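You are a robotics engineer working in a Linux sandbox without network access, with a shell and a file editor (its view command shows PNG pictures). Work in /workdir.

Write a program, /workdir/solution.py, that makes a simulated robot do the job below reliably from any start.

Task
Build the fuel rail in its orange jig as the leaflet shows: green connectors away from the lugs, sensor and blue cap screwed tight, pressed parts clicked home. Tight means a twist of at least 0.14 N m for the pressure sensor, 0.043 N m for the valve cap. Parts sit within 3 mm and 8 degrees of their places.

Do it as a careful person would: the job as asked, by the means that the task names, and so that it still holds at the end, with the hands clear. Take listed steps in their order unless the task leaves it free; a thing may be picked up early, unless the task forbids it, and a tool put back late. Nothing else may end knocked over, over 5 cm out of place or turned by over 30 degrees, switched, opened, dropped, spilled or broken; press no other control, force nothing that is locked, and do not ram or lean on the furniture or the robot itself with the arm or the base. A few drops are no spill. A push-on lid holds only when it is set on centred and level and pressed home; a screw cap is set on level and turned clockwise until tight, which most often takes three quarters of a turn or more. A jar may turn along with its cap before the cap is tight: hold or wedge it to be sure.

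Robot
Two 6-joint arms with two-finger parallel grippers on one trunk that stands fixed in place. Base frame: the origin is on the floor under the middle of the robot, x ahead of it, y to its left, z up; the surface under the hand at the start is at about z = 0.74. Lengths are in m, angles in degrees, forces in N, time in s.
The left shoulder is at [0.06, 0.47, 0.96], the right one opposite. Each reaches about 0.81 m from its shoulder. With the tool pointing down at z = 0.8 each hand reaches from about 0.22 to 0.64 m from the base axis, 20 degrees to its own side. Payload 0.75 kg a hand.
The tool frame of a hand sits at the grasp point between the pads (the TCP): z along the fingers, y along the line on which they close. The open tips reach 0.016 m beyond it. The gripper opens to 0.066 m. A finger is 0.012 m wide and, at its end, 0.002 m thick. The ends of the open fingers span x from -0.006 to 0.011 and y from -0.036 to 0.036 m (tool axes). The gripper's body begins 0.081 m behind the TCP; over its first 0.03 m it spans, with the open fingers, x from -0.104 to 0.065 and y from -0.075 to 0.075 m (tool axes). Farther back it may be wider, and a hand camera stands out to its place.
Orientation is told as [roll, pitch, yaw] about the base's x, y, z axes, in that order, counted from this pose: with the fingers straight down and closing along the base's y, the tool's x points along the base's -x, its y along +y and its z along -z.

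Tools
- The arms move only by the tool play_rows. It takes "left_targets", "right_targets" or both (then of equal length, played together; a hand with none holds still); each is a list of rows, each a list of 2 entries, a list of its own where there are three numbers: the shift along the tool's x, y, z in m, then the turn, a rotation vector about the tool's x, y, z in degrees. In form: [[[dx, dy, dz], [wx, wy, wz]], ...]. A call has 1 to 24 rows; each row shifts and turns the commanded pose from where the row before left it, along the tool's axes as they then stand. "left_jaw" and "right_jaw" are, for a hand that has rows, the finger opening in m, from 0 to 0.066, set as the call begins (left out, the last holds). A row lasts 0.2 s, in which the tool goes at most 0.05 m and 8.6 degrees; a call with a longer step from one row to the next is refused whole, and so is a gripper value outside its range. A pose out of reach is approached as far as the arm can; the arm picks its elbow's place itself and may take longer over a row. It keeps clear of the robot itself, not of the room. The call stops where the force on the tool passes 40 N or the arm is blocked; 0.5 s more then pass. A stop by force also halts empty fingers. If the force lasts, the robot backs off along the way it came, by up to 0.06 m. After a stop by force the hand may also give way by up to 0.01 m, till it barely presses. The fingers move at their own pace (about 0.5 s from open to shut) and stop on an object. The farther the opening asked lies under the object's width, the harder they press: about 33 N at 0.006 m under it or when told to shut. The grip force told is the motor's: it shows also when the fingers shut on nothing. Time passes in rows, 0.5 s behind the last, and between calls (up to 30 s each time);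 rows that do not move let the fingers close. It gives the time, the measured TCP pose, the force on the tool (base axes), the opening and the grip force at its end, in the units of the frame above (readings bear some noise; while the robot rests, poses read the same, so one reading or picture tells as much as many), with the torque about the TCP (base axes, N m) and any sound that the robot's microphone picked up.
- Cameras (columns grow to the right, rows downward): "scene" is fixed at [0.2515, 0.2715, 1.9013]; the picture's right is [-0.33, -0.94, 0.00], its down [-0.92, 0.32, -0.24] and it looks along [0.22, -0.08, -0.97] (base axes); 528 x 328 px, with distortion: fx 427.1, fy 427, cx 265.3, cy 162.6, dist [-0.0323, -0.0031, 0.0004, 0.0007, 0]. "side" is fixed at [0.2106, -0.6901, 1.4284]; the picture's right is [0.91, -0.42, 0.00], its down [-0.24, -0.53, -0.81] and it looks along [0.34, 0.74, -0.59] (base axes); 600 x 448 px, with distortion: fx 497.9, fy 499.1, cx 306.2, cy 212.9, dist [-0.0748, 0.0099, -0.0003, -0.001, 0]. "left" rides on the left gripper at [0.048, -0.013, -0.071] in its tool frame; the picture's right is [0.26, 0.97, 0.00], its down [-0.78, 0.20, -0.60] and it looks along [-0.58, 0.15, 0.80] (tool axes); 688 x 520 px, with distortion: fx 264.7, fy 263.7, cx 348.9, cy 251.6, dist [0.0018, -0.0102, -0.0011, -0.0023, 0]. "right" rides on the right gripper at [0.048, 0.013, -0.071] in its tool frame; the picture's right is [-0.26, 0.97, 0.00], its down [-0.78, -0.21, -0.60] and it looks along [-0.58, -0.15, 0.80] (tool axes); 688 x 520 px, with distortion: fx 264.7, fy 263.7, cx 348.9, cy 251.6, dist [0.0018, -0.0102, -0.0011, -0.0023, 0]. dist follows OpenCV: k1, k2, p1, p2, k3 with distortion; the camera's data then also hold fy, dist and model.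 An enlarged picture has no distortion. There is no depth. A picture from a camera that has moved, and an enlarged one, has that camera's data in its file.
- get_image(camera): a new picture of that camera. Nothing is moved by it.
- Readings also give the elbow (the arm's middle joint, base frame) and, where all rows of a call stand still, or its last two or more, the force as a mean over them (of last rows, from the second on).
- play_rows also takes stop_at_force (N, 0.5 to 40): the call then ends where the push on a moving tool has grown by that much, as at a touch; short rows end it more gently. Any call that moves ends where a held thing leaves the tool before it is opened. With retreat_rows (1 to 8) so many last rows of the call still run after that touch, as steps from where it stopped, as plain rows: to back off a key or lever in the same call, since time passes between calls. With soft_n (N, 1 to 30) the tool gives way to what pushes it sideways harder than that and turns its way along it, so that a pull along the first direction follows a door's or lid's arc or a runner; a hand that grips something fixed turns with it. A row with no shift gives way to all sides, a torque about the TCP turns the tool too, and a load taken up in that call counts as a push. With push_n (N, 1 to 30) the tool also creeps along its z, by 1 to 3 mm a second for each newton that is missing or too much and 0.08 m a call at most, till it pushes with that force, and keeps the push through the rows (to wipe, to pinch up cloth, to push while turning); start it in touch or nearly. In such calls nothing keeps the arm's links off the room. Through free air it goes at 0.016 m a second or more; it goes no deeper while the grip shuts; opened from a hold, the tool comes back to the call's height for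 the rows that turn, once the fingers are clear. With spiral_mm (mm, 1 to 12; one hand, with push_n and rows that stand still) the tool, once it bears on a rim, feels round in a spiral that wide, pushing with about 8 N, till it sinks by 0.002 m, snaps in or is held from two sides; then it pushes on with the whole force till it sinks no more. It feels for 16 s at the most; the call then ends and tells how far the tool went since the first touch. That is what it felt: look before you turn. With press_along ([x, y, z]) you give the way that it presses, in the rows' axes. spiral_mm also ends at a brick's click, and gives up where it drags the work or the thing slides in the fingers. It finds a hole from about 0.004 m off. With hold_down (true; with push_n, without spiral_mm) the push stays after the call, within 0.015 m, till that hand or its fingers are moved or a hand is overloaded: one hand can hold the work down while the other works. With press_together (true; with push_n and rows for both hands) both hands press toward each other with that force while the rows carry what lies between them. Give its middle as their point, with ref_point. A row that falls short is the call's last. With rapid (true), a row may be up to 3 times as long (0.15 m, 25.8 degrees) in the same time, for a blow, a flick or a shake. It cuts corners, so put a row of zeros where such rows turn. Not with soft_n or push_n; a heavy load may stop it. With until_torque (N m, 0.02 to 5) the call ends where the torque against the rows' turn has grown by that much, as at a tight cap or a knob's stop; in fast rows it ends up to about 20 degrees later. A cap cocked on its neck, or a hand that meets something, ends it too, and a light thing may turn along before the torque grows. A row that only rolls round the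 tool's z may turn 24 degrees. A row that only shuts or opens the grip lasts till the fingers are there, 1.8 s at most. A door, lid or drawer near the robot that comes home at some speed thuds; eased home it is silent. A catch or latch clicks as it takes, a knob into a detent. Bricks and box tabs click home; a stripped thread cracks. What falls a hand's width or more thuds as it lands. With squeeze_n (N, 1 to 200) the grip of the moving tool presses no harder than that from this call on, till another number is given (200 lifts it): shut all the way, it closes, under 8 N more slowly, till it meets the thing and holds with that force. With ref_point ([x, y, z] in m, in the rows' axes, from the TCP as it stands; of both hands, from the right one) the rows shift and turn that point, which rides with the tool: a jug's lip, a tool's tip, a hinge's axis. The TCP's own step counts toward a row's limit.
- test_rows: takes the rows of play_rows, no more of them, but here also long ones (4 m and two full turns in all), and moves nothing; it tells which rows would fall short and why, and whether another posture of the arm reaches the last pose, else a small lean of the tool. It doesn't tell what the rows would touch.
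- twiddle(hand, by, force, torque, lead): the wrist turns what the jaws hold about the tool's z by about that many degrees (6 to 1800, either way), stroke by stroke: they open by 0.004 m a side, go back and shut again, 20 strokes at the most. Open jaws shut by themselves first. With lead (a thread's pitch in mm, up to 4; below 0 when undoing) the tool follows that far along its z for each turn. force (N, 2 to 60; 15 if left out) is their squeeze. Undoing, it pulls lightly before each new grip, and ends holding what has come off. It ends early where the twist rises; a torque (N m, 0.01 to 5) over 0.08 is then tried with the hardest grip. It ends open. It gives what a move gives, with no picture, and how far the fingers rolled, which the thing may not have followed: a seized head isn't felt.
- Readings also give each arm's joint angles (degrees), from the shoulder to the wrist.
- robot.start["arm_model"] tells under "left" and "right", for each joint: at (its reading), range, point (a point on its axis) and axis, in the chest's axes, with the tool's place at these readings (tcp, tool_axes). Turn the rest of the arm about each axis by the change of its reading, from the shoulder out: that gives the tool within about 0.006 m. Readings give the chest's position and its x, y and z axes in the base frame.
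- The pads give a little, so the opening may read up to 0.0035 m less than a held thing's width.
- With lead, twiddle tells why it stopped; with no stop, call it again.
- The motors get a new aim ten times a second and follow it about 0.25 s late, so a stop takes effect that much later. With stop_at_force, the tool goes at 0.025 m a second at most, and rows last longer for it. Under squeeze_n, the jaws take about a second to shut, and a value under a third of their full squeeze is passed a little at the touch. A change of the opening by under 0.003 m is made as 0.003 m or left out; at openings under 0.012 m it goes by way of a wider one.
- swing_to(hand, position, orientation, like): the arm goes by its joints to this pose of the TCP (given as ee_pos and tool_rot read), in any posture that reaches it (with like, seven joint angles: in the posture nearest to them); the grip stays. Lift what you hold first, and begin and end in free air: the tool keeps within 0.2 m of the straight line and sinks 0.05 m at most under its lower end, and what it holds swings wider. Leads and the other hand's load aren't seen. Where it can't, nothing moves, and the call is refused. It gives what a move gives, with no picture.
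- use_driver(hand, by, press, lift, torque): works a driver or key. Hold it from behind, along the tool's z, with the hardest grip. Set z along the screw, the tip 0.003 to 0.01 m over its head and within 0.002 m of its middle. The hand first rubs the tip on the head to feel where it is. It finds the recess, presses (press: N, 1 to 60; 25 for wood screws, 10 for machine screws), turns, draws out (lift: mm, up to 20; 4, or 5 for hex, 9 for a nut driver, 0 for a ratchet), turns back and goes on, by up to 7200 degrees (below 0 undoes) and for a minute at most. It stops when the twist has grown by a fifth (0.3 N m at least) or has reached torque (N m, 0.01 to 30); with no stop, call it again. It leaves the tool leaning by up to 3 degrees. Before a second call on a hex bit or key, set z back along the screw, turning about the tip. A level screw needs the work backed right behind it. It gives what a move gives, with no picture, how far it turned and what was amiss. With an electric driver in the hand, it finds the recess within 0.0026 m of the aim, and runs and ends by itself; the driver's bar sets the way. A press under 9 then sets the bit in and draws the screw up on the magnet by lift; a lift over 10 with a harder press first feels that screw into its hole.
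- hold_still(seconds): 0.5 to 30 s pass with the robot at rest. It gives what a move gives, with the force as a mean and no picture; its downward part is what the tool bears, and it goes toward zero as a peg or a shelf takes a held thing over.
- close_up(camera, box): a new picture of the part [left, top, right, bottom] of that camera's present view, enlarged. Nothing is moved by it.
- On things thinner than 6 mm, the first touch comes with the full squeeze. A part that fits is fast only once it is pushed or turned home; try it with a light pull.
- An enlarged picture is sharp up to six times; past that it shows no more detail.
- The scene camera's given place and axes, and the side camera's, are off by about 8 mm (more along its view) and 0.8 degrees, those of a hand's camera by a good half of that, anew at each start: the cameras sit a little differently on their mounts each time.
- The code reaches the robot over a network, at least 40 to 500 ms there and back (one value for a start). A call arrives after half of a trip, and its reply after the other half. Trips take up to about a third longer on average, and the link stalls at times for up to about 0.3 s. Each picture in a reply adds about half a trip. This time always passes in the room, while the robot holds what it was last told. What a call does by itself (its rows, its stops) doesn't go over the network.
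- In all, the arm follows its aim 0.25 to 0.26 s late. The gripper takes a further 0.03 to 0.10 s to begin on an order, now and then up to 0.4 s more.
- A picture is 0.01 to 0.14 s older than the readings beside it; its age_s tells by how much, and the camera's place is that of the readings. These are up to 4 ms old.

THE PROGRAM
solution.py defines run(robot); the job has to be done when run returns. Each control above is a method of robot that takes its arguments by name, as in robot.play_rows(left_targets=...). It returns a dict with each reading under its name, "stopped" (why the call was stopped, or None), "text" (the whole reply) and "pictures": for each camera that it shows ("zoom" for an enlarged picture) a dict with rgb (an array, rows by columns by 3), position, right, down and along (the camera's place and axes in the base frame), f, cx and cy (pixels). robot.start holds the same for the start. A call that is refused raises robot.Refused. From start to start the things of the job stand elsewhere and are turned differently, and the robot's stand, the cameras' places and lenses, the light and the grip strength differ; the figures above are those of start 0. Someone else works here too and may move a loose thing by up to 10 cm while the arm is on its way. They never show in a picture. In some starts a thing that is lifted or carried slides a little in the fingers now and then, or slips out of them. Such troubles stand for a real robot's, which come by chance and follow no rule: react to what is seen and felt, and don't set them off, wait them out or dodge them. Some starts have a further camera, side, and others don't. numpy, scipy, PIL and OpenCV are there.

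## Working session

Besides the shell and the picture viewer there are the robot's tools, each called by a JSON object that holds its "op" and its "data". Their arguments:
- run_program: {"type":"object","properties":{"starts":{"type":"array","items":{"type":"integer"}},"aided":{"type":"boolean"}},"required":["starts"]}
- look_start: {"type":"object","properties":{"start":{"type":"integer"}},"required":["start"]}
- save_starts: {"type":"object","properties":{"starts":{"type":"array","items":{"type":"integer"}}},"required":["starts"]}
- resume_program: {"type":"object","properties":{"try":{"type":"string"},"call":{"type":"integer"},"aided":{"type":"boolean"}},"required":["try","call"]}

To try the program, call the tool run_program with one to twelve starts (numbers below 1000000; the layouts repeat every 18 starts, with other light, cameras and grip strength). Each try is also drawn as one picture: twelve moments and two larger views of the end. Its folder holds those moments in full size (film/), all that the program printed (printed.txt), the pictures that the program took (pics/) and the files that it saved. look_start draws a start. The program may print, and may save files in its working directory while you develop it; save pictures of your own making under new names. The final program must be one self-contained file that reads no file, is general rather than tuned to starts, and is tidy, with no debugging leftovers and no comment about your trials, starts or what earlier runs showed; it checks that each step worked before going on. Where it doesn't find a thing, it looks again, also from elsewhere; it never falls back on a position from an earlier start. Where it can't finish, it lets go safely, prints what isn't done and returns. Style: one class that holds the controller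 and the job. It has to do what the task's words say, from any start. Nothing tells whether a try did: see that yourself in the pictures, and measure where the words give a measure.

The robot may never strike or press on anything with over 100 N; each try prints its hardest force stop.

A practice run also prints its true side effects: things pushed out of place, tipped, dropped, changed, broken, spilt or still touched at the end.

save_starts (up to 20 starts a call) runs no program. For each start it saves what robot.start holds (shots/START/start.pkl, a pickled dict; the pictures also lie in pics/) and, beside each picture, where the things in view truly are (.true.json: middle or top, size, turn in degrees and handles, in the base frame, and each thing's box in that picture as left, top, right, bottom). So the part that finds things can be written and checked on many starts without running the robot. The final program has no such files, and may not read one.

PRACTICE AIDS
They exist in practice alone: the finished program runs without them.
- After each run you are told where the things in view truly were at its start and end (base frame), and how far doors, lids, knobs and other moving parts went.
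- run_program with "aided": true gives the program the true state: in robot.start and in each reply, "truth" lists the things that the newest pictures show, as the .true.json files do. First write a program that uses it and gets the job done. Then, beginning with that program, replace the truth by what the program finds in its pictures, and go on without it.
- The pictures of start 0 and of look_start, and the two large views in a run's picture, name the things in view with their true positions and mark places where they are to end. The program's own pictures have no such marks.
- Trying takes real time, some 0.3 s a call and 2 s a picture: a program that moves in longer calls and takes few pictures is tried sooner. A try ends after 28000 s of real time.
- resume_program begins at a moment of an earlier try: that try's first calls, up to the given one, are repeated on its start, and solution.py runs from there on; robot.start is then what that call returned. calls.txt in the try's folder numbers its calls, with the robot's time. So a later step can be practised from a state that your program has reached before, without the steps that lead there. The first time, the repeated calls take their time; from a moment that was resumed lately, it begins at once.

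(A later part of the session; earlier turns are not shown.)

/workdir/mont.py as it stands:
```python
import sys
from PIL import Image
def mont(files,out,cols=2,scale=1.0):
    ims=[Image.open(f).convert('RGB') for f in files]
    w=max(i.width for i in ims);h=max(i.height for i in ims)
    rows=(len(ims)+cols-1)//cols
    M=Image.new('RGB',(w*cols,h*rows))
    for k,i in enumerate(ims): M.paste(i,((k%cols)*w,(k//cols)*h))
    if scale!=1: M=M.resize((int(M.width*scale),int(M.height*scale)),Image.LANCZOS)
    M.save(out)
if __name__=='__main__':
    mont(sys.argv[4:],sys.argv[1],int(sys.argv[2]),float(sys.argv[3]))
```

```bash
cd /workdir && cat src/d_control.py
```

```text
# ---------------------------------------------------------------- controller and job

PICTURE = np.array([688.0, 520.0])
MAP_CORNER, MAP_SIZE = np.array([-1000, -700]), (1500, 2000)
ARM_DOUBT = np.r_[60, 60, 8, np.array([0.5, 0.5, 4, 2, 1, 1, 4, 3, 4]) * DEG, 0.5, 0.4, 0.7, np.array([0.3] * 3) * DEG]
POSE_NOISE = scatter(0.3, 0.08)
SAG = np.array([0, 0.225, 0.13, 1.0, 0.6, 1.0]) * DEG
FRICTION = np.array([0.15, 0.7, 0.33, 0.25, 0.25, 0.25]) * DEG
OPEN = 66.0
WEIGHTS = {'rail': 4.0}
SQUEEZES = {'ring': 10}
PUSHES = {'rail': 9, 'valve cap': 7, 'sensor': 7, 'ring': 7, 'nozzle cap': 7}
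PITCHES = {'valve cap': 1.2, 'sensor': 1.5}
KEYED, LYING, LAID = ('rail', 'injector'), ('injector', 'sensor', 'bush'), ('rail', 'ring', 'nozzle cap')
HANDING, SETTING = 2.5, 3.5
RIM = 1.3
SLIP_TWIST, SENSOR_TWIST = 0.09, 0.26
HEXAGON_HEIGHT, HEXAGON_OPENING = 17.0, 36.0
COUNTS = {'injector': 4, 'ring': 4, 'nozzle cap': 4, 'bush': 2}
LIKELY, SURE = 0.45, 0.55


def leaflet():
    """The steps in their order: what goes where, how far it has to go in, and the drawing and pose of its host."""
    def step(kind, host, x, y, entry, seat):
        return Record(kind=kind, host=host, seat=host[1] @ shift(x, y, seat), depth=entry - seat,
                      cant=None, part=None, done=False)

    rail = DRAWINGS['rail'], RAIL_SEAT
    injectors = [step('injector', rail, x, 0, 32, 21) for x in CUPS]
    nozzles = [(DRAWINGS['injector'], injector.seat) for injector in injectors]
    return [step('rail', (FIXTURE, np.eye(4)), 0, 0, 39, 26), step('inlet cap', rail, 179, 0, 58, 43),
            step('damper', rail, 93, 0, 28, 17.5), step('valve cap', rail, -93, 0, 36, 28.4),
            step('sensor', rail, 0, 0, 28, 19.6), *[step('bush', rail, x, LUG_HOLE, 10, 2.8) for x in (-93, 93)], *injectors,
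            *[step('ring', nozzle, 0, 0, 78.3, 55) for nozzle in nozzles],
            *[step('nozzle cap', nozzle, 0, 0, 78.3, 65) for nozzle in nozzles]]


class FuelRailJob:
    """Calibrates both arms on the jig, finds the parts and builds them in, in the leaflet's order."""

    def __init__(self, robot):
        self.robot, self.reading = robot, robot.start
        self.rng = np.random.default_rng(0)
        self.base = shift(z=-TABLE_HEIGHT)
        self.fixed, self.barred = [], np.zeros(MAP_SIZE, np.uint8)
        self.parts = [Record(kind=kind, drawing=shape, weight=WEIGHTS.get(kind, 0.2), pose=None)
                      for kind, shape in DRAWINGS.items() for _ in range(COUNTS.get(kind, 1))]
        self.steps, self.maps, self.clicked = leaflet(), {}, False
        self.arms = [self.new_arm(name, side) for name, side in SIDES.items()]

    # ------------------------------------------------------------ readings and calibration

    def new_arm(self, name, side):
        shoulder = shift(*np.round(np.array(self.reading['chest position']) * 1000) + [60, -470 * side, 0])
        arm = Record(name=name, side=side, shoulder=shoulder, errors=np.zeros(18), doubt=np.diag(ARM_DOUBT ** 2),
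                     sightings=[], bias=np.zeros((2, 6)), grey=np.full(3, 128.0), held=None, jaw=OPEN, pinned=False)
        self.read(arm)
        arm.command = arm.told
        arm.camera = arm.told_camera = inverse(shoulder @ links(side, arm.q)[-1]) @ \
            self.camera_pose(self.reading['pictures'][name])
        return arm

    @staticmethod
    def camera_pose(picture):
        axes = Rotation.from_matrix(np.c_[picture['right'], picture['down'], picture['along']]).as_matrix()
        return frame(axes, np.array(picture['position']) * 1000)

    def read(self, arm):
        """Takes the newest readings; the tool's pose is told more finely than the joints, so both are used."""
        name = arm.name
        rotation = Rotation.from_euler('xyz', self.reading[name + '_tool_rot'], degrees=True).as_matrix()
        arm.told = frame(rotation @ FINGERS_DOWN, np.array(self.reading[name + '_ee_pos']) * 1000)
        q = np.delete(self.reading[name + '_joint angles'], 2) * DEG
        frames = arm.shoulder @ links(arm.side, q)
        weights = np.repeat([0.0075, 1], 3)
        slopes = adjoint(frame(frames[-1, :3, :3].T, 0)) @ jacobian(arm.side, frames, frames[-1, :3, 3])
        arm.q = q + np.linalg.lstsq(np.vstack([slopes * weights[:, None], np.eye(6)]),
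                                    np.r_[difference(frames[-1], arm.told) * weights, np.zeros(6)], rcond=None)[0]
        arm.opening = self.reading[name + '_grip_width'] * 1000

    def call(self, control, **arguments):
        self.reading = getattr(self.robot, control)(**arguments)
        self.clicked |= any(line.startswith('heard') and ('snap' in line or 'click' in line)
                            for line in self.reading['text'].splitlines())
        for arm in self.arms:
            self.read(arm)
        return self.reading

    def frames(self, arm, q):
        """The true frames of the joints and the tool at these joint readings."""
        frames = self.base @ arm.shoulder @ nudge(arm.errors[:6]) @ links(arm.side, q + arm.errors[6:12])
        frames[-1] = frames[-1] @ nudge(arm.errors[12:])
        return frames

    def pose(self, arm, q=None):
        return self.frames(arm, arm.q if q is None else q)[-1]

    def shoulder(self, arm):
        return self.frames(arm, arm.q)[0, :3, 3]

    def joints(self, arm, poses):
        """The joint readings that truly bring the tool to these poses, and whether the arm can take them."""
        root = self.base @ arm.shoulder @ nudge(arm.errors[:6])
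        q, reached = joints_for(arm.side, inverse(root) @ poses @ inverse(nudge(arm.errors[12:])))
        q = q - arm.errors[6:12]
        return q, reached & ((q > JOINT_LIMITS[0]) & (q < JOINT_LIMITS[1])).all(-1)

    def camera_slopes(self, arm, q):
        """The camera's pose, and how it changes with each of the arm's errors."""
        frames = self.frames(arm, q)
        camera = frames[-1] @ arm.camera
        slopes = np.c_[adjoint(inverse(camera) @ self.base @ arm.shoulder @ nudge(arm.errors[:6])),
                       adjoint(frame(camera[:3, :3].T, 0)) @ jacobian(arm.side, frames, camera[:3, 3]),
                       adjoint(inverse(arm.camera))]
        return camera, slopes

    def calibrate(self, arm, rounds):
        """Fits the arm's errors to all its sightings of the jig, trusting those less that stand out."""
        for _ in range(rounds):
            normal, pull = np.diag(ARM_DOUBT ** -2.0), -arm.errors / ARM_DOUBT ** 2
            for sighting in arm.sightings:
                camera, slopes = self.camera_slopes(arm, sighting.q)
                miss = difference(camera, sighting.camera)
                weight = sighting.weight / (1 + (rounds == 1) * miss @ sighting.weight @ miss / 30)
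                normal += slopes.T @ weight @ slopes
                pull += slopes.T @ weight @ miss
            arm.doubt = np.linalg.inv(normal)
            arm.errors = arm.errors + arm.doubt @ pull

    # ------------------------------------------------------------ pictures

    def picture(self, arm, points=None, zoom=1.0, middle=PICTURE / 2):
        """A view from the arm's camera, enlarged round a pixel, or round points of the world as far as they fit."""
        if points is not None:
            in_camera = carried(inverse(self.pose(arm) @ arm.camera), np.reshape(points, (-1, 3)))
            pixels = project(self.lenses[arm.name], in_camera)
            middle = (pixels.min(0) + pixels.max(0)) / 2
            zoom = np.clip((PICTURE / (np.ptp(pixels, axis=0) + 1)).min(), 1, zoom)
        corner = np.clip(middle - PICTURE / zoom / 2, 0, PICTURE - PICTURE / zoom)
        box = np.r_[corner, corner + PICTURE / zoom].round().tolist()
        return self.view_of(arm, self.robot.close_up(camera=arm.name, box=box)['pictures']['zoom'])

    def view_of(self, arm, shot):
        tool = inverse(arm.shoulder) @ self.camera_pose(shot) @ inverse(arm.told_camera)
        view = Record(arm=arm, q=joints_for(arm.side, tool)[0], opening=arm.opening, focal=shot['f'],
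                      centre=np.array([shot['cx'], shot['cy']]), masked=np.ones(shot['rgb'].shape[:2], np.uint8))
        view.pose = self.pose(arm, view.q) @ arm.camera
        view.masked[4:-4, 4:-4] = 0
        for side in (1, -1):
            for k in range(len(FINGER) - 1):
                corners = carried(inverse(arm.camera), finger_corners(side, arm.opening, FINGER[k:k + 2]))
                fill(view.masked, project(view, corners), 1)
        view.masked = cv2.dilate(view.masked, np.ones((7, 7), np.uint8))
        pixels = np.argwhere(view.masked[::12, ::12] == 0) * 12
        spots = on_level(view, pixels[:, ::-1], 0.0)
        on_table = (self.heights(spots, 20) == 0) & self.on_bench(spots)
        if on_table.sum() > 150:
            arm.grey = np.median(shot['rgb'][tuple(pixels[on_table].T)], axis=0) + 1.0
        view.tones = tones_of(shot['rgb'], arm.grey)
        return view

    def on_bench(self, points, margin=0.0):
        x, y, _ = np.moveaxis(carried(inverse(self.base), points), -1, 0)
        return (x > 200 + margin) & (x < 820 - margin) & (abs(y) < 690 - margin)

    def find_camera(self, arm):
        """Finds where the camera sits on its hand from the fingers' edges at three openings."""
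        shots = []
        for opening in (OPEN, 45.0, 24.0):
            self.grip(arm, opening)
            view = self.picture(arm, carried(self.pose(arm), (0, 0, 5)), 2.2)
            view.masked[4:-4, 4:-4] = 0
            shots.append((view, fingertip_drawing(arm.opening)))
        doubt, best = scatter(3.5, 0.5), None
        to_camera = adjoint(inverse(arm.told_camera))
        for view, fingers in shots[:2] * 2:
            view.pose = arm.told_camera
            at_middle = adjoint(shift(*-fingers.middle) @ arm.told_camera)
            pose = search(view, fingers, np.eye(4), at_middle @ doubt @ at_middle.T, self.rng)
            fits = []
            for other, drawn in shots:
                other.pose = arm.told_camera
                at_middle = adjoint(shift(*-drawn.middle) @ arm.told_camera)
                fits.append(refine([other], drawn, pose, at_middle @ scatter(3.5, 0.3) @ at_middle.T,
                                   (5, 3, 2, 1.5, 1.2), expected=np.eye(4)))
            score = np.mean([fit.score for fit in fits])
            if best is None or score > best.score:
                evidence = sum(fit.evidence for fit in fits) + to_camera.T @ np.linalg.inv(doubt) @ to_camera * 1e-3
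                step = np.linalg.solve(evidence, sum(fit.evidence @ difference(pose, fit.pose) for fit in fits))
                best = Record(score=score, pose=pose @ nudge(step))
            if best.score > 0.7:
                break
        arm.camera = inverse(best.pose) @ arm.told_camera
        return best.score

    def sight_jig(self, view, doubt=None):
        """Looks for the jig in a view; where it is found, the view's pose and the arm's calibration are mended."""
        arm = view.arm
        view.pose, slopes = self.camera_slopes(arm, view.q)
        to_middle = adjoint(shift(*-FIXTURE.middle) @ view.pose)
        if doubt is None:
            doubt = to_middle @ (slopes @ arm.doubt @ slopes.T + 4 * POSE_NOISE) @ to_middle.T
        blockers = self.blockers()
        for attempt in range(3):
            start = np.eye(4)
            if attempt or np.trace(doubt[:3, :3]) > 3:
                start = search(view, FIXTURE, start, doubt * (1 + attempt), self.rng, blockers)
            fit = refine([view], FIXTURE, start, doubt * 9, (2, 1.5, 1, 1, 0.8), blockers, np.eye(4))
            if fit.count < 60:
                break
            if fit.score > 0.66:
                view.pose = inverse(fit.pose) @ view.pose
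                to_camera = adjoint(view.pose)
                doubt = np.linalg.inv(to_camera.T @ fit.evidence @ to_camera + np.linalg.inv(scatter(50, 10)))
                arm.sightings.append(Record(q=view.q, camera=view.pose, weight=np.linalg.inv(doubt + POSE_NOISE)))
                self.calibrate(arm, 3 if len(arm.sightings) < 5 else 1)
                return True
        return False

    # ------------------------------------------------------------ room to move

    def blockers(self, but=None):
        return [(part.drawing, part.pose) for part in self.parts if part is not but and part.pose is not None]

    def heights(self, points, margin, but=None):
        """The height of the highest thing within a margin of each point."""
        things = self.fixed + self.blockers(but)
        state = b''.join(pose.round(1).tobytes() for _, pose in things)
        if state not in self.maps:
            heights = self.barred.copy()
            hulls = [carried(pose, hull) for shape, pose in things for hull in shape.hulls]
            for hull in sorted(hulls, key=lambda corners: corners[:, 2].max()):
                fill(heights, hull[:, :2] - MAP_CORNER, int(np.clip(hull[:, 2].max().round(), 0, 255)))
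            self.maps = dict(list(self.maps.items())[-1:] + [(state, {0: heights})])
        maps = self.maps[state]
        if margin not in maps:
            maps[margin] = cv2.dilate(maps[0], disc(margin) if margin < 8 else square(2 * margin + 1))
        cells = np.clip((points[..., :2] - MAP_CORNER).round().astype(int), 0, np.array(MAP_SIZE[::-1]) - 1)
        return maps[margin][cells[..., 1], cells[..., 0]]

    def headroom(self, poses, points, margin, but=None, floor=0):
        """How high the lowest of some points that ride with the tool stays over what lies under it."""
        spots = points @ np.swapaxes(poses[..., :3, :3], -1, -2) + poses[..., None, :3, 3]
        heights = self.heights(spots, margin, but)
        return (spots[..., 2] - np.where(heights == 255, 330, np.maximum(heights, floor, dtype=float))).min(-1)

    @contextmanager
    def as_built(self, steps):
        """For the while, the parts of these steps count as standing in their seats."""
        fixed, self.fixed = self.fixed, self.fixed + [(DRAWINGS[step.kind], step.seat) for step in steps]
        yield
        self.fixed = fixed

    def riders(self, arm):
        """Points on the hand and on what it holds."""
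        points = [fingers(max(arm.jaw, arm.opening))[::3], HAND_SKIN[::2]]
        if arm.held:
            points.append(carried(arm.held.in_hand, arm.held.drawing.skin))
        return np.vstack(points)

    # ------------------------------------------------------------ motion

    def yielding(self, arm, q, force, point):
        """How far the joints give under a force at a point of the tool frame."""
        frames = self.frames(arm, q)
        return jacobian(arm.side, frames, carried(frames[-1], point))[:3].T @ force / JOINT_STIFFNESS

    def lag(self, arm, q, way):
        """How far the joints stay off their aim after moving one way (1, -1) or while they rest (0)."""
        sag = SAG * weight_torques(arm.side, q)
        if arm.held:
            sag = sag + self.yielding(arm, q, (0, 0, -arm.held.weight), arm.held.in_hand[:3, 3])
        return sag - way * (FRICTION + [0, 0.3, 0, 0, 0, 0] * abs(sag)) + arm.bias[0] + way * arm.bias[1]

    def send(self, arm, aims, **options):
        """Plays joint aims as rows; tells whether they ran through."""
        poses, last = [], arm.command
        for aim in aims:
            pose = arm.shoulder @ links(arm.side, aim)[-1]
            step = difference(last, pose)
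            count = int(max(np.linalg.norm(step[:3]) / 49, np.linalg.norm(step[3:]) / (8.5 * DEG))) + 1
            poses += [last @ nudge(step * (k + 1) / count) for k in range(count)]
            last = pose
        for batch in np.array_split(poses, (len(poses) + 23) // 24):
            steps = [difference(a, b) for a, b in zip([arm.command, *batch], batch)]
            rows = [[(step[:3] / 1000).tolist(), (step[3:] / DEG).tolist()] for step in steps]
            reply = self.call('play_rows', **{arm.name + '_targets': rows, arm.name + '_jaw': arm.jaw / 1000},
                              **options)
            arm.command = batch[-1]
            if reply['stopped'] or np.linalg.norm(arm.command[:3, 3] - arm.told[:3, 3]) > 45:
                arm.command = arm.told
                self.anchor(arm)
                return False
        return True

    def anchor(self, arm):
        """Orders the arm to where it is: this takes off any push, and makes its commanded pose known anew."""
        aim = arm.q - self.lag(arm, arm.q, 0)
        pose = arm.shoulder @ links(arm.side, aim)[-1]
        angles = Rotation.from_matrix(pose[:3, :3] @ FINGERS_DOWN).as_euler('xyz', degrees=True)
        with suppress(self.robot.Refused):
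            self.call('swing_to', hand=arm.name, position=(pose[:3, 3] / 1000).tolist(), orientation=angles.tolist(),
                      like=np.insert(aim / DEG, 2, 0).tolist())
            arm.command = pose

    def overloaded(self, arm, q):
        return arm.held is not None and shoulder_load(q, arm.held.weight) > SHOULDER_LIFTS + 0.25

    def spared(self, arm, path):
        """Far out, the shoulder holds a heavy load but can't raise it: there the elbow has to make the height."""
        eased = [arm.q]
        for q in path:
            if q[1] < eased[-1][1] and self.overloaded(arm, eased[-1]):
                wanted, held = self.frames(arm, q), np.r_[q[0], eased[-1][1], q[2:]]
                for _ in range(4):
                    elbow, wrist = self.frames(arm, held)[[2, 4], :3, 3]
                    held[2] += (wrist[2] - wanted[4, 2, 3]) / np.linalg.norm((wrist - elbow)[:2])
                    held[2] = max(held[2], JOINT_LIMITS[0, 2] + 8 * DEG)
                q = self.joints(arm, shift(*(self.frames(arm, held)[4, :3, 3] - wanted[4, :3, 3])) @ wanted[-1])[0]
                q[1] = held[1]
            eased.append(q)
        return eased[1:]

    def aims(self, arm, path, push=0.0):
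        """Aims that lead each joint along a path by its friction, and press the fingertips down; the last way too."""
        aims, way = [], np.zeros(6)
        for last, q in zip([arm.q, *path], path):
            way = np.clip(way + (q - last) / (0.03 * DEG), -1, 1)
            aims.append(q - self.lag(arm, q, way) + self.yielding(arm, q, (0, 0, -push), (PAD_X, 0, TIP)))
        return aims, way

    def drive(self, arm, path, exact=False):
        """Takes the joints along a path, and leaves them where they don't creep."""
        if exact:
            self.anchor(arm)
        path = self.spared(arm, path)
        (aims, way), last = self.aims(arm, path), path[-1]
        moved = abs(last - arm.q) > 0.25 * DEG
        arrived = self.send(arm, aims + aims[-1:] * (2 if exact else 1) + [last - self.lag(arm, last, 0)])
        if arrived and exact:
            miss = np.clip(arm.q - last, -0.4 * DEG, 0.4 * DEG) * moved
            arm.bias += 0.1 * np.array([miss, miss * way])
        return arrived

    def straight(self, arm, start, goal, step):
        """The joint path along a straight line of the tool."""
        way = difference(start, goal)
        count = int(max(np.linalg.norm(way[:3]) / step, np.linalg.norm(way[3:]) / (min(step / 4, 7) * DEG))) + 1
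        return list(self.joints(arm, np.array([start @ nudge(way * (k + 1) / count) for k in range(count)]))[0])

    def move(self, arm, goal, step=20.0, exact=False):
        return self.drive(arm, self.straight(arm, self.pose(arm), goal, step), exact)

    def crossing(self, arm, start, goal, count):
        """The joint path from one pose to another; the rail's length is kept level on it, by turning about the wrist."""
        path = np.linspace(*self.joints(arm, np.array([start, goal]))[0], count + 1)
        if not arm.held or arm.held.kind != 'rail':
            return list(path)
        wrists = self.pose(arm, path) @ shift(z=-HAND)
        along = wrists[1:-1, :3, :3] @ arm.held.in_hand[:3, 0]
        wrists[1:-1, :3, :3] = Rotation.from_rotvec(np.cross(along, along * (1, 1, 0))).as_matrix() @ wrists[1:-1, :3, :3]
        return list(self.joints(arm, wrists @ shift(z=HAND))[0])

    def route(self, arm, goal):
        """The joint path up, across as low as is safe, and down to a pose, and how much headroom it lacks."""
        start, riders = self.pose(arm), self.riders(arm)
        level, lack = min(start[2, 3], goal[2, 3]), 0.0
        pace, floor = (0.6, 0) if arm.held and arm.held.kind == 'rail' else (1.0, 25)
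        for _ in range(8):
            level += np.clip(lack + 2, 8, 60) * (lack > 0)
            tops = [shift(z=max(level - pose[2, 3], 0)) @ pose for pose in (start, goal)]
            probes = self.pose(arm, np.array(self.spared(arm, self.crossing(arm, *tops, 20))))
            steps = np.array([difference(u, v) for u, v in zip(probes, probes[1:])])
            length = np.linalg.norm(steps[:, :3], axis=1).sum()
            lack = min(22, 8 + length / 8) - self.headroom(probes, riders, 20, floor=floor * (length > 150)).min()
            if lack <= 0:
                break
        count = int(max(length / 42, np.linalg.norm(steps[:, 3:], axis=1).sum() / (7.8 * DEG)) / pace) + 1
        path = self.straight(arm, start, tops[0], 35 * pace) if tops[0][2, 3] > start[2, 3] else []
        path += self.crossing(arm, *tops, count)[1:]
        if tops[1][2, 3] > goal[2, 3]:
            path += self.straight(arm, tops[1], goal, 30 * pace)
        before = path[-2] if len(path) > 1 else arm.q
        return path[:-1] + [0.75 * path[-1] + 0.25 * before, path[-1]], lack

    def tucked(self, arm, shoulder):
        """A free pose with the shoulder at this angle and under little load, in which the rail's length lies level."""
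        waist, elbow, yaw, roll = self.rng.uniform((20, 50, -180, -58), (80, 115, 180, 58), (30000, 4)).T * DEG
        wrists = self.pose(arm, np.c_[waist, np.full(30000, shoulder), elbow, np.zeros((30000, 3))]) @ shift(z=-HAND)
        poses = turn('z', yaw) @ turn('x', roll) @ inverse(arm.held.in_hand)
        poses[:, :3, 3] = wrists[:, :3, 3] + HAND * poses[:, :3, 2]
        q, usable = self.joints(arm, poses)
        loads = shoulder_load(q, arm.held.weight) - SHOULDER_LIFTS
        usable &= (loads < 0) & (poses[:, 2, 3] > 40) & (poses[:, 2, 3] < 180)
        for end in (-190, 190):
            usable &= self.on_bench((poses @ arm.held.in_hand @ shift(x=end))[:, :3, 3], -20)
        costs = 3 * np.maximum(loads + 0.7, 0) + abs(roll) + abs(q - arm.q) @ (1, 0, 0, 0.3, 0, 0.5) + strain(q) / 2
        poses, costs = poses[usable][:3000], costs[usable][:3000]
        room = self.headroom(poses, self.riders(arm)[::2], 20)
        costs = np.where(room > 12, costs + abs(room - 35) / 60, np.inf)
        return next((poses[k] for k in np.argsort(costs)[:30] if costs[k] < np.inf and self.route(arm, poses[k])[1] < 8), None)

    def relieve(self, arm):
        """Swings the rail away from the back of the bench, tucks it under the forearm, and so raises the shoulder."""
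        self.drive(arm, self.route(arm, self.pose(arm, np.r_[max(arm.q[0], 56 * DEG), arm.q[1:]]))[0])
        for shoulder in (arm.q[1], 28 * DEG):
            pose = None if self.slipped(arm) else self.tucked(arm, shoulder)
            if pose is None or not self.drive(arm, self.route(arm, pose)[0]):
                return

    def travel(self, arm, goal, exact=False, alone=True):
        """Goes to a pose after the other arm has made room; a stop by the joints' friction is tried again."""
        if alone:
            self.park(self.other(arm))
        for _ in range(4):
            if self.overloaded(arm, arm.q) and self.joints(arm, goal)[0][1] < arm.q[1] - 1.5 * DEG:
                self.relieve(arm)
                arm.pinned = self.overloaded(arm, arm.q)
            elif self.drive(arm, self.route(arm, goal)[0], exact):
                return not self.slipped(arm)
            if self.slipped(arm):
                break
        return False

    def grip(self, arm, opening, **options):
        arm.jaw = opening
        still = [[[0, 0, 0], [0, 0, 0]]]
        self.call('play_rows', **{arm.name + '_targets': still, arm.name + '_jaw': opening / 1000}, **options)

    def park(self, arm):
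        pose = self.base @ frame(FINGERS_DOWN, (250, -600 * arm.side, TABLE_HEIGHT + 270))
        if np.linalg.norm(self.pose(arm)[:3, 3] - pose[:3, 3]) > 40:
            self.travel(arm, pose, alone=False)

    def other(self, arm):
        return self.arms[arm is self.arms[0]]

    def facing(self, arm, point, distance, turns, aside=-0.12):
        """Tool poses, turned as given, from which the camera sees a point just past the fingertips."""
        poses = np.array(turns)
        poses[..., :3, 3] = point - poses[..., :3, :3] @ (arm.camera[:3, 3] + distance * unit(np.array([aside, 0, 1])))
        return poses
```

```bash
cd /workdir && cat dev/common.py dev/harness.py dev/full.py; ls runs/039_start16 | head -50
```

```text
import resource, fcntl, select, ctypes


def r1(v):
    return np.round(v, 1)


class X(Dev):
    shots = 0
    trail = []
    stop_after = None

    def follow(self, view, shape, pose, doubt, blockers):
        fit = super().follow(view, shape, pose, doubt, blockers)
        d = difference(pose, fit.pose)
        self.shots += 1
        name = 'f%04d_%d.jpg' % (self.robot.n, self.shots)
        overlay(view, [(shape, fit.pose)], name)
        kind = next((k for k, s in DRAWINGS.items() if s is shape), 'jig')
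        self.say('  follow', kind, name, 'merit %.2f' % fit.merit, r1(carried(fit.pose, shape.middle) - carried(pose, shape.middle)), r1(pose[:3, :3] @ d[3:] / DEG))
        return fit

    def sight_jig(self, view, doubt=None):
        return FuelRailJob.sight_jig(self, view, doubt)

    def survey(self, around=None, reach=2000.0):
        self.say('survey', around, reach)
        lock = None
        while lock is None and around is None:
            for k in range(3):
                f = open('/tmp/survey%d.lock' % k, 'w')
                try:
                    fcntl.flock(f, fcntl.LOCK_EX | fcntl.LOCK_NB)
                    lock = f
                    break
                except OSError:
                    f.close()
            else:
                select.select([], [], [], 2)
        super().survey(around, reach)
        ctypes.CDLL('libc.so.6').malloc_trim(0)
        if lock:
            lock.close()
        if around is None:
            self.checkpoint('survey')

    def scan(self, around=None, reach=2000.0):
        views = super().scan(around, reach)
        self.say('views', len(views))
        return views

    def take(self, part, fitting):
        self.say('take', part.kind, r1(part.pose[:3, 3]), 'tilt %.0f' % (slant(part.pose) / DEG))
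        return super().take(part, fitting)

    def close_on(self, arm, part, grasp, pose):
        r = super().close_on(arm, part, grasp, pose)
        g = grasps_of(part.kind)
        self.say('  close_on', arm.name, 'w %.1f end %d lean %.0f' % (g.widths[grasp], g.ends[grasp], g.leans[grasp] / DEG), 'open %.1f' % arm.opening, 'FAILED' if r is None else r1((r - g.poses[grasp])[[0, 2], 3]), 'q', (arm.q / DEG).round())
        return r

    def put_down(self, arm, fitting):
        part = arm.held
        r = super().put_down(arm, fitting)
        self.say('put down', r, None if part.pose is None else r1(part.pose[:3, 3]))
        return r

    def hand_over(self, giver, meeting):
        self.say('meeting cost %.1f fitting %.1f' % (meeting.cost, meeting.fitting))
        super().hand_over(giver, meeting)
        self.say('handed', [a.held is not None for a in self.arms], [round(a.opening, 1) for a in self.arms])

    def set_aside(self, part):
        self.say('SET ASIDE', part.kind)
        super().set_aside(part)

    def shove(self, part):
        self.say('SHOVE', part.kind, r1(part.pose[:3, 3]), 'room %.1f' % self.room_at(part))
        super().shove(part)
        self.say('shoved', None if part.pose is None else (r1(part.pose[:3, 3]), 'room %.1f' % self.room_at(part)))

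    def relieve(self, arm):
        super().relieve(arm)
        self.say('  relieved', (arm.q / DEG).round(1), 'load %.2f' % shoulder_load(arm.q, 4.0))

    def look_for(self, part):
        self.say('LOST', part.kind)
        super().look_for(part)

    def bear(self, arm, goal, point, force):
        if not self.trail:
            self.trail.append('at %s' % r1(self.miss(arm, goal, point)))
        super().bear(arm, goal, point, force)
        self.trail.append('%d:%.1f' % (force, self.miss(arm, goal, point)[2]))

    def push(self, arm, goal, point, depth, most):
        self.trail = []
        h = super().push(arm, goal, point, depth, most)
        self.say('  push', arm.name, ' '.join(self.trail), 'CLICK' if self.clicked else 'no click', r1(self.miss(arm, goal, point)), 'open %.1f' % arm.opening, 'q', (arm.q / DEG).round())
        return h

    def plan_cant(self, step):
        s = super().plan_cant(step)
        if s is not None:
            self.say('  cant', r1(s[:3, 2]), r1(slant(s) / DEG))
        return s

    def tucked(self, arm, shoulder):
        p = super().tucked(arm, shoulder)
        q = None if p is None else self.joints(arm, p)[0]
        self.say('  tuck from', (arm.q / DEG).round(1), 'load %.2f' % shoulder_load(arm.q, 4.0), 'to', None if p is None else ((q / DEG).round(), 'load %.2f roll %.0f' % (shoulder_load(q, 4.0), slant(p @ arm.held.in_hand) / DEG), r1(p[:3, 3])))
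        return p

    def stroke(self, arm, pose, start, end, push=0.0):
        t = super().stroke(arm, pose, start, end, push)
        self.trail.append('%.2f' % t)
        self.last_stroke = r1((self.pose(arm) @ arm.held.in_hand - pose)[:3, 3])
        return t

    def screw(self, arm, step, seat, height):
        self.trail = []
        self.say('  range', r1(np.array(self.spin_range(arm, seat)) / DEG))
        ok = super().screw(arm, step, seat, height)
        self.say('  screw', ok, ' '.join(self.trail), self.last_stroke)
        return ok

    def inspect(self, arm, step):
        o = super().inspect(arm, step)
        self.say('  inspect', None if o is None else (r1(o[:3]), r1(o[3:] / DEG)))
        return o

    def perform(self, step):
        if step.done:
            return True
        self.say('STEP', step.kind, step.seat[:2, 3])
        ok = super().perform(step)
        self.checkpoint('%s %s' % (step.kind, 'DONE' if ok else 'FAILED'))
        return ok and step.kind != self.stop_after

    def drive(self, arm, path, exact=False):
        q0 = arm.q.copy()
        ok = super().drive(arm, path, exact)
        with open('drives.pkl', 'ab') as f:
            pickle.dump((arm.side, arm.held.weight if arm.held else 0, ok, exact, q0, np.array(path[-3:]), arm.bias.copy(), arm.q.copy(), self.robot.n), f)
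        return ok


def resumed(robot, path, stop_after=None):
    job = X.restore(robot, path)
    job.stop_after = stop_after
    job.get_ready = lambda: True
    for arm in job.arms:
        job.read(arm)
    return job


# ---------------------------------------------------------------- development harness
import pickle, time, os, traceback, sys
np.set_printoptions(precision=2, suppress=True, linewidth=200)
cv2.setNumThreads(1)
LOG = open('log.txt', 'a')


def note(*a):
    print(*a, file=LOG, flush=True)


class Tap:
    def __init__(self, robot):
        self.inner, self.start, self.Refused, self.n = robot, robot.start, robot.Refused, 0
        self.file = open('tape.pkl', 'wb')
        self.truth = robot.start.get('truth')
        self.clock = 0
        pickle.dump(('start', {}, robot.start), self.file)

    def __getattr__(self, name):
        def go(**k):
            r = getattr(self.inner, name)(**k)
            self.n += 1
            self.clock = r.get('clock', self.clock)
            self.truth = r.get('truth', self.truth)
            slim = dict(r)
            slim['pictures'] = {c: {**p, 'rgb': cv2.imencode('.png', p['rgb'], [cv2.IMWRITE_PNG_COMPRESSION, 1])[1]} for c, p in (r.get('pictures') or {}).items()}
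            pickle.dump((name, k, slim), self.file)
            self.file.flush()
            odd = [l for l in r['text'].split('\n') if not l.startswith(('left', 'right', 'chest', 'clock', 'stops so far'))]
            if name != 'close_up' and odd:
                note('   #%d %s:' % (self.n, name), ' | '.join(odd)[:400])
            return r
        return go


def overlay(view, things, name, gain=1.0):
    t = view.tones
    l = t[..., 0] + np.log(136)
    b = l - 2 * t[..., 2] / 3
    g = l + t[..., 2] / 3 - t[..., 1] / 2
    im = np.clip((np.exp(np.dstack([b, g, g + t[..., 1]])) - 8) * gain, 0, 255).astype(np.uint8).copy()
    cv2.drawContours(im, cv2.findContours(view.masked.copy(), cv2.RETR_LIST, cv2.CHAIN_APPROX_NONE)[0], -1, (255, 0, 255), 1)
    for shape, pose in things:
        rows = edges(view, shape, pose)
        if len(rows):
            px, across, _ = trace(view, rows, pose)
            for p, a in zip(px, across[:, ::-1] * [1.5, -1.5]):
                cv2.line(im, tuple(((p - a) * 16).astype(int)), tuple(((p + a) * 16).astype(int)), (255, 255, 0), 1, cv2.LINE_AA, 4)
    if name:
        cv2.imwrite(name, im)
    return im


class Dev(FuelRailJob):
    def __init__(self, robot):
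        super().__init__(robot if type(robot).__name__ != 'Robot' else Tap(robot))

    def say(self, *a):
        note('#%d t=%.0f cpu=%.0f' % (self.robot.n, self.robot.clock, time.process_time()), *a)

    def checkpoint(self, tag=''):
        state = {k: v for k, v in self.__dict__.items() if k not in ('robot', 'maps', 'barred', 'reading', 'stop_after') and not callable(v)}
        state['barred'] = cv2.imencode('.png', self.barred)[1]
        pickle.dump(state, open('state%04d.pkl' % self.robot.n, 'wb'))
        self.say('checkpoint', tag)

    @classmethod
    def restore(cls, robot, path):
        self = cls.__new__(cls)
        self.__dict__.update(pickle.load(open(path, 'rb')))
        self.robot, self.maps, self.reading = robot if type(robot).__name__ != 'Robot' else Tap(robot), {}, robot.start
        self.robot.n = int(path[-8:-4])
        self.barred = cv2.imdecode(self.barred, 0)
        for part in self.parts:
            part.drawing = DRAWINGS[part.kind]
            part.weight = WEIGHTS.get(part.kind, 0.2)
        self.fixed = [(FIXTURE, np.eye(4))]
        for arm in self.arms:
            arm.pinned = False
        old, self.steps, self.clicked = getattr(self, 'steps', []), leaflet(), False
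        fitted = [p for p in self.parts if getattr(p, 'fitted', False)]
        for s, o in zip(self.steps, old):
            s.done, s.part = o.done, getattr(o, "part", None)
            if s.done and s.part is None:
                s.part = next(p for p in fitted if p.kind == s.kind and not any(t.part is p for t in self.steps))
        return self

    def find_camera(self, arm):
        s = super().find_camera(arm)
        d = difference(arm.told_camera, arm.camera)
        self.say('camera', arm.name, '%.2f' % s, arm.camera[:3, 3] - arm.told_camera[:3, 3], d[3:] / DEG)
        return s

    def sight_jig(self, view, doubt=None):
        before = self.pose(view.arm, view.q) @ view.arm.camera
        ok = super().sight_jig(view, doubt)
        d = difference(before @ inverse(view.arm.camera), view.pose @ inverse(view.arm.camera))
        self.say('jig', view.arm.name, ok, d[:3], d[3:] / DEG)
        return ok


def run(robot):
    try:
        trial(robot)
    except Exception:
        note(traceback.format_exc())
        print('EXCEPTION', traceback.format_exc()[-300:])


def legacy(robot, S):
    """A job restored from the old survey checkpoints."""
    import glob
    job = Dev.restore(robot, sorted(glob.glob('/workdir/runs/013_start%d/state*.pkl' % S))[-1])
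    views, _ = pickle.load(open('/workdir/runs/013_start%d/survey.pkl' % S, 'rb'))
    for v in views:
        v.tones = v.tones.astype(np.float32)
    job.map_clutter(views)
    job.parts = [Record(kind=k, drawing=DRAWINGS[k], pose=p, last=None, weight=WEIGHTS.get(k, 0.2), fitted=False)
                 for k, p in pickle.load(open('/workdir/tmp/parts%d.pkl' % S, 'rb'))]
    return job


def trial(robot):
    X(robot).run()
calls.txt
drives.pkl
f0110_1.jpg
f0116_2.jpg
f0122_3.jpg
f0132_4.jpg
f0134_5.jpg
f0150_6.jpg
f0150_7.jpg
f0152_8.jpg
f0158_10.jpg
f0158_9.jpg
f0172_11.jpg
f0172_12.jpg
f0174_13.jpg
f0182_14.jpg
f0202_15.jpg
f0210_16.jpg
f0218_17.jpg
f0226_18.jpg
f0234_19.jpg
f0242_20.jpg
f0259_21.jpg
f0267_22.jpg
f0287_23.jpg
f0295_24.jpg
f0303_25.jpg
f0311_26.jpg
film
film.png
log.txt
pics
printed.txt
solution.py
state0108.pkl
state0150.pkl
state0172.pkl
state0317.pkl
tape.pkl
```

```bash
cd /workdir && python3 mont.py tmp/m.png 3 0.7 runs/039_start16/f0174_13.jpg runs/039_start16/f0182_14.jpg runs/039_start16/f0202_15.jpg runs/039_start16/f0210_16.jpg runs/039_start16/f0218_17.jpg runs/039_start16/f0267_22.jpg
```

```text
(no output)
```

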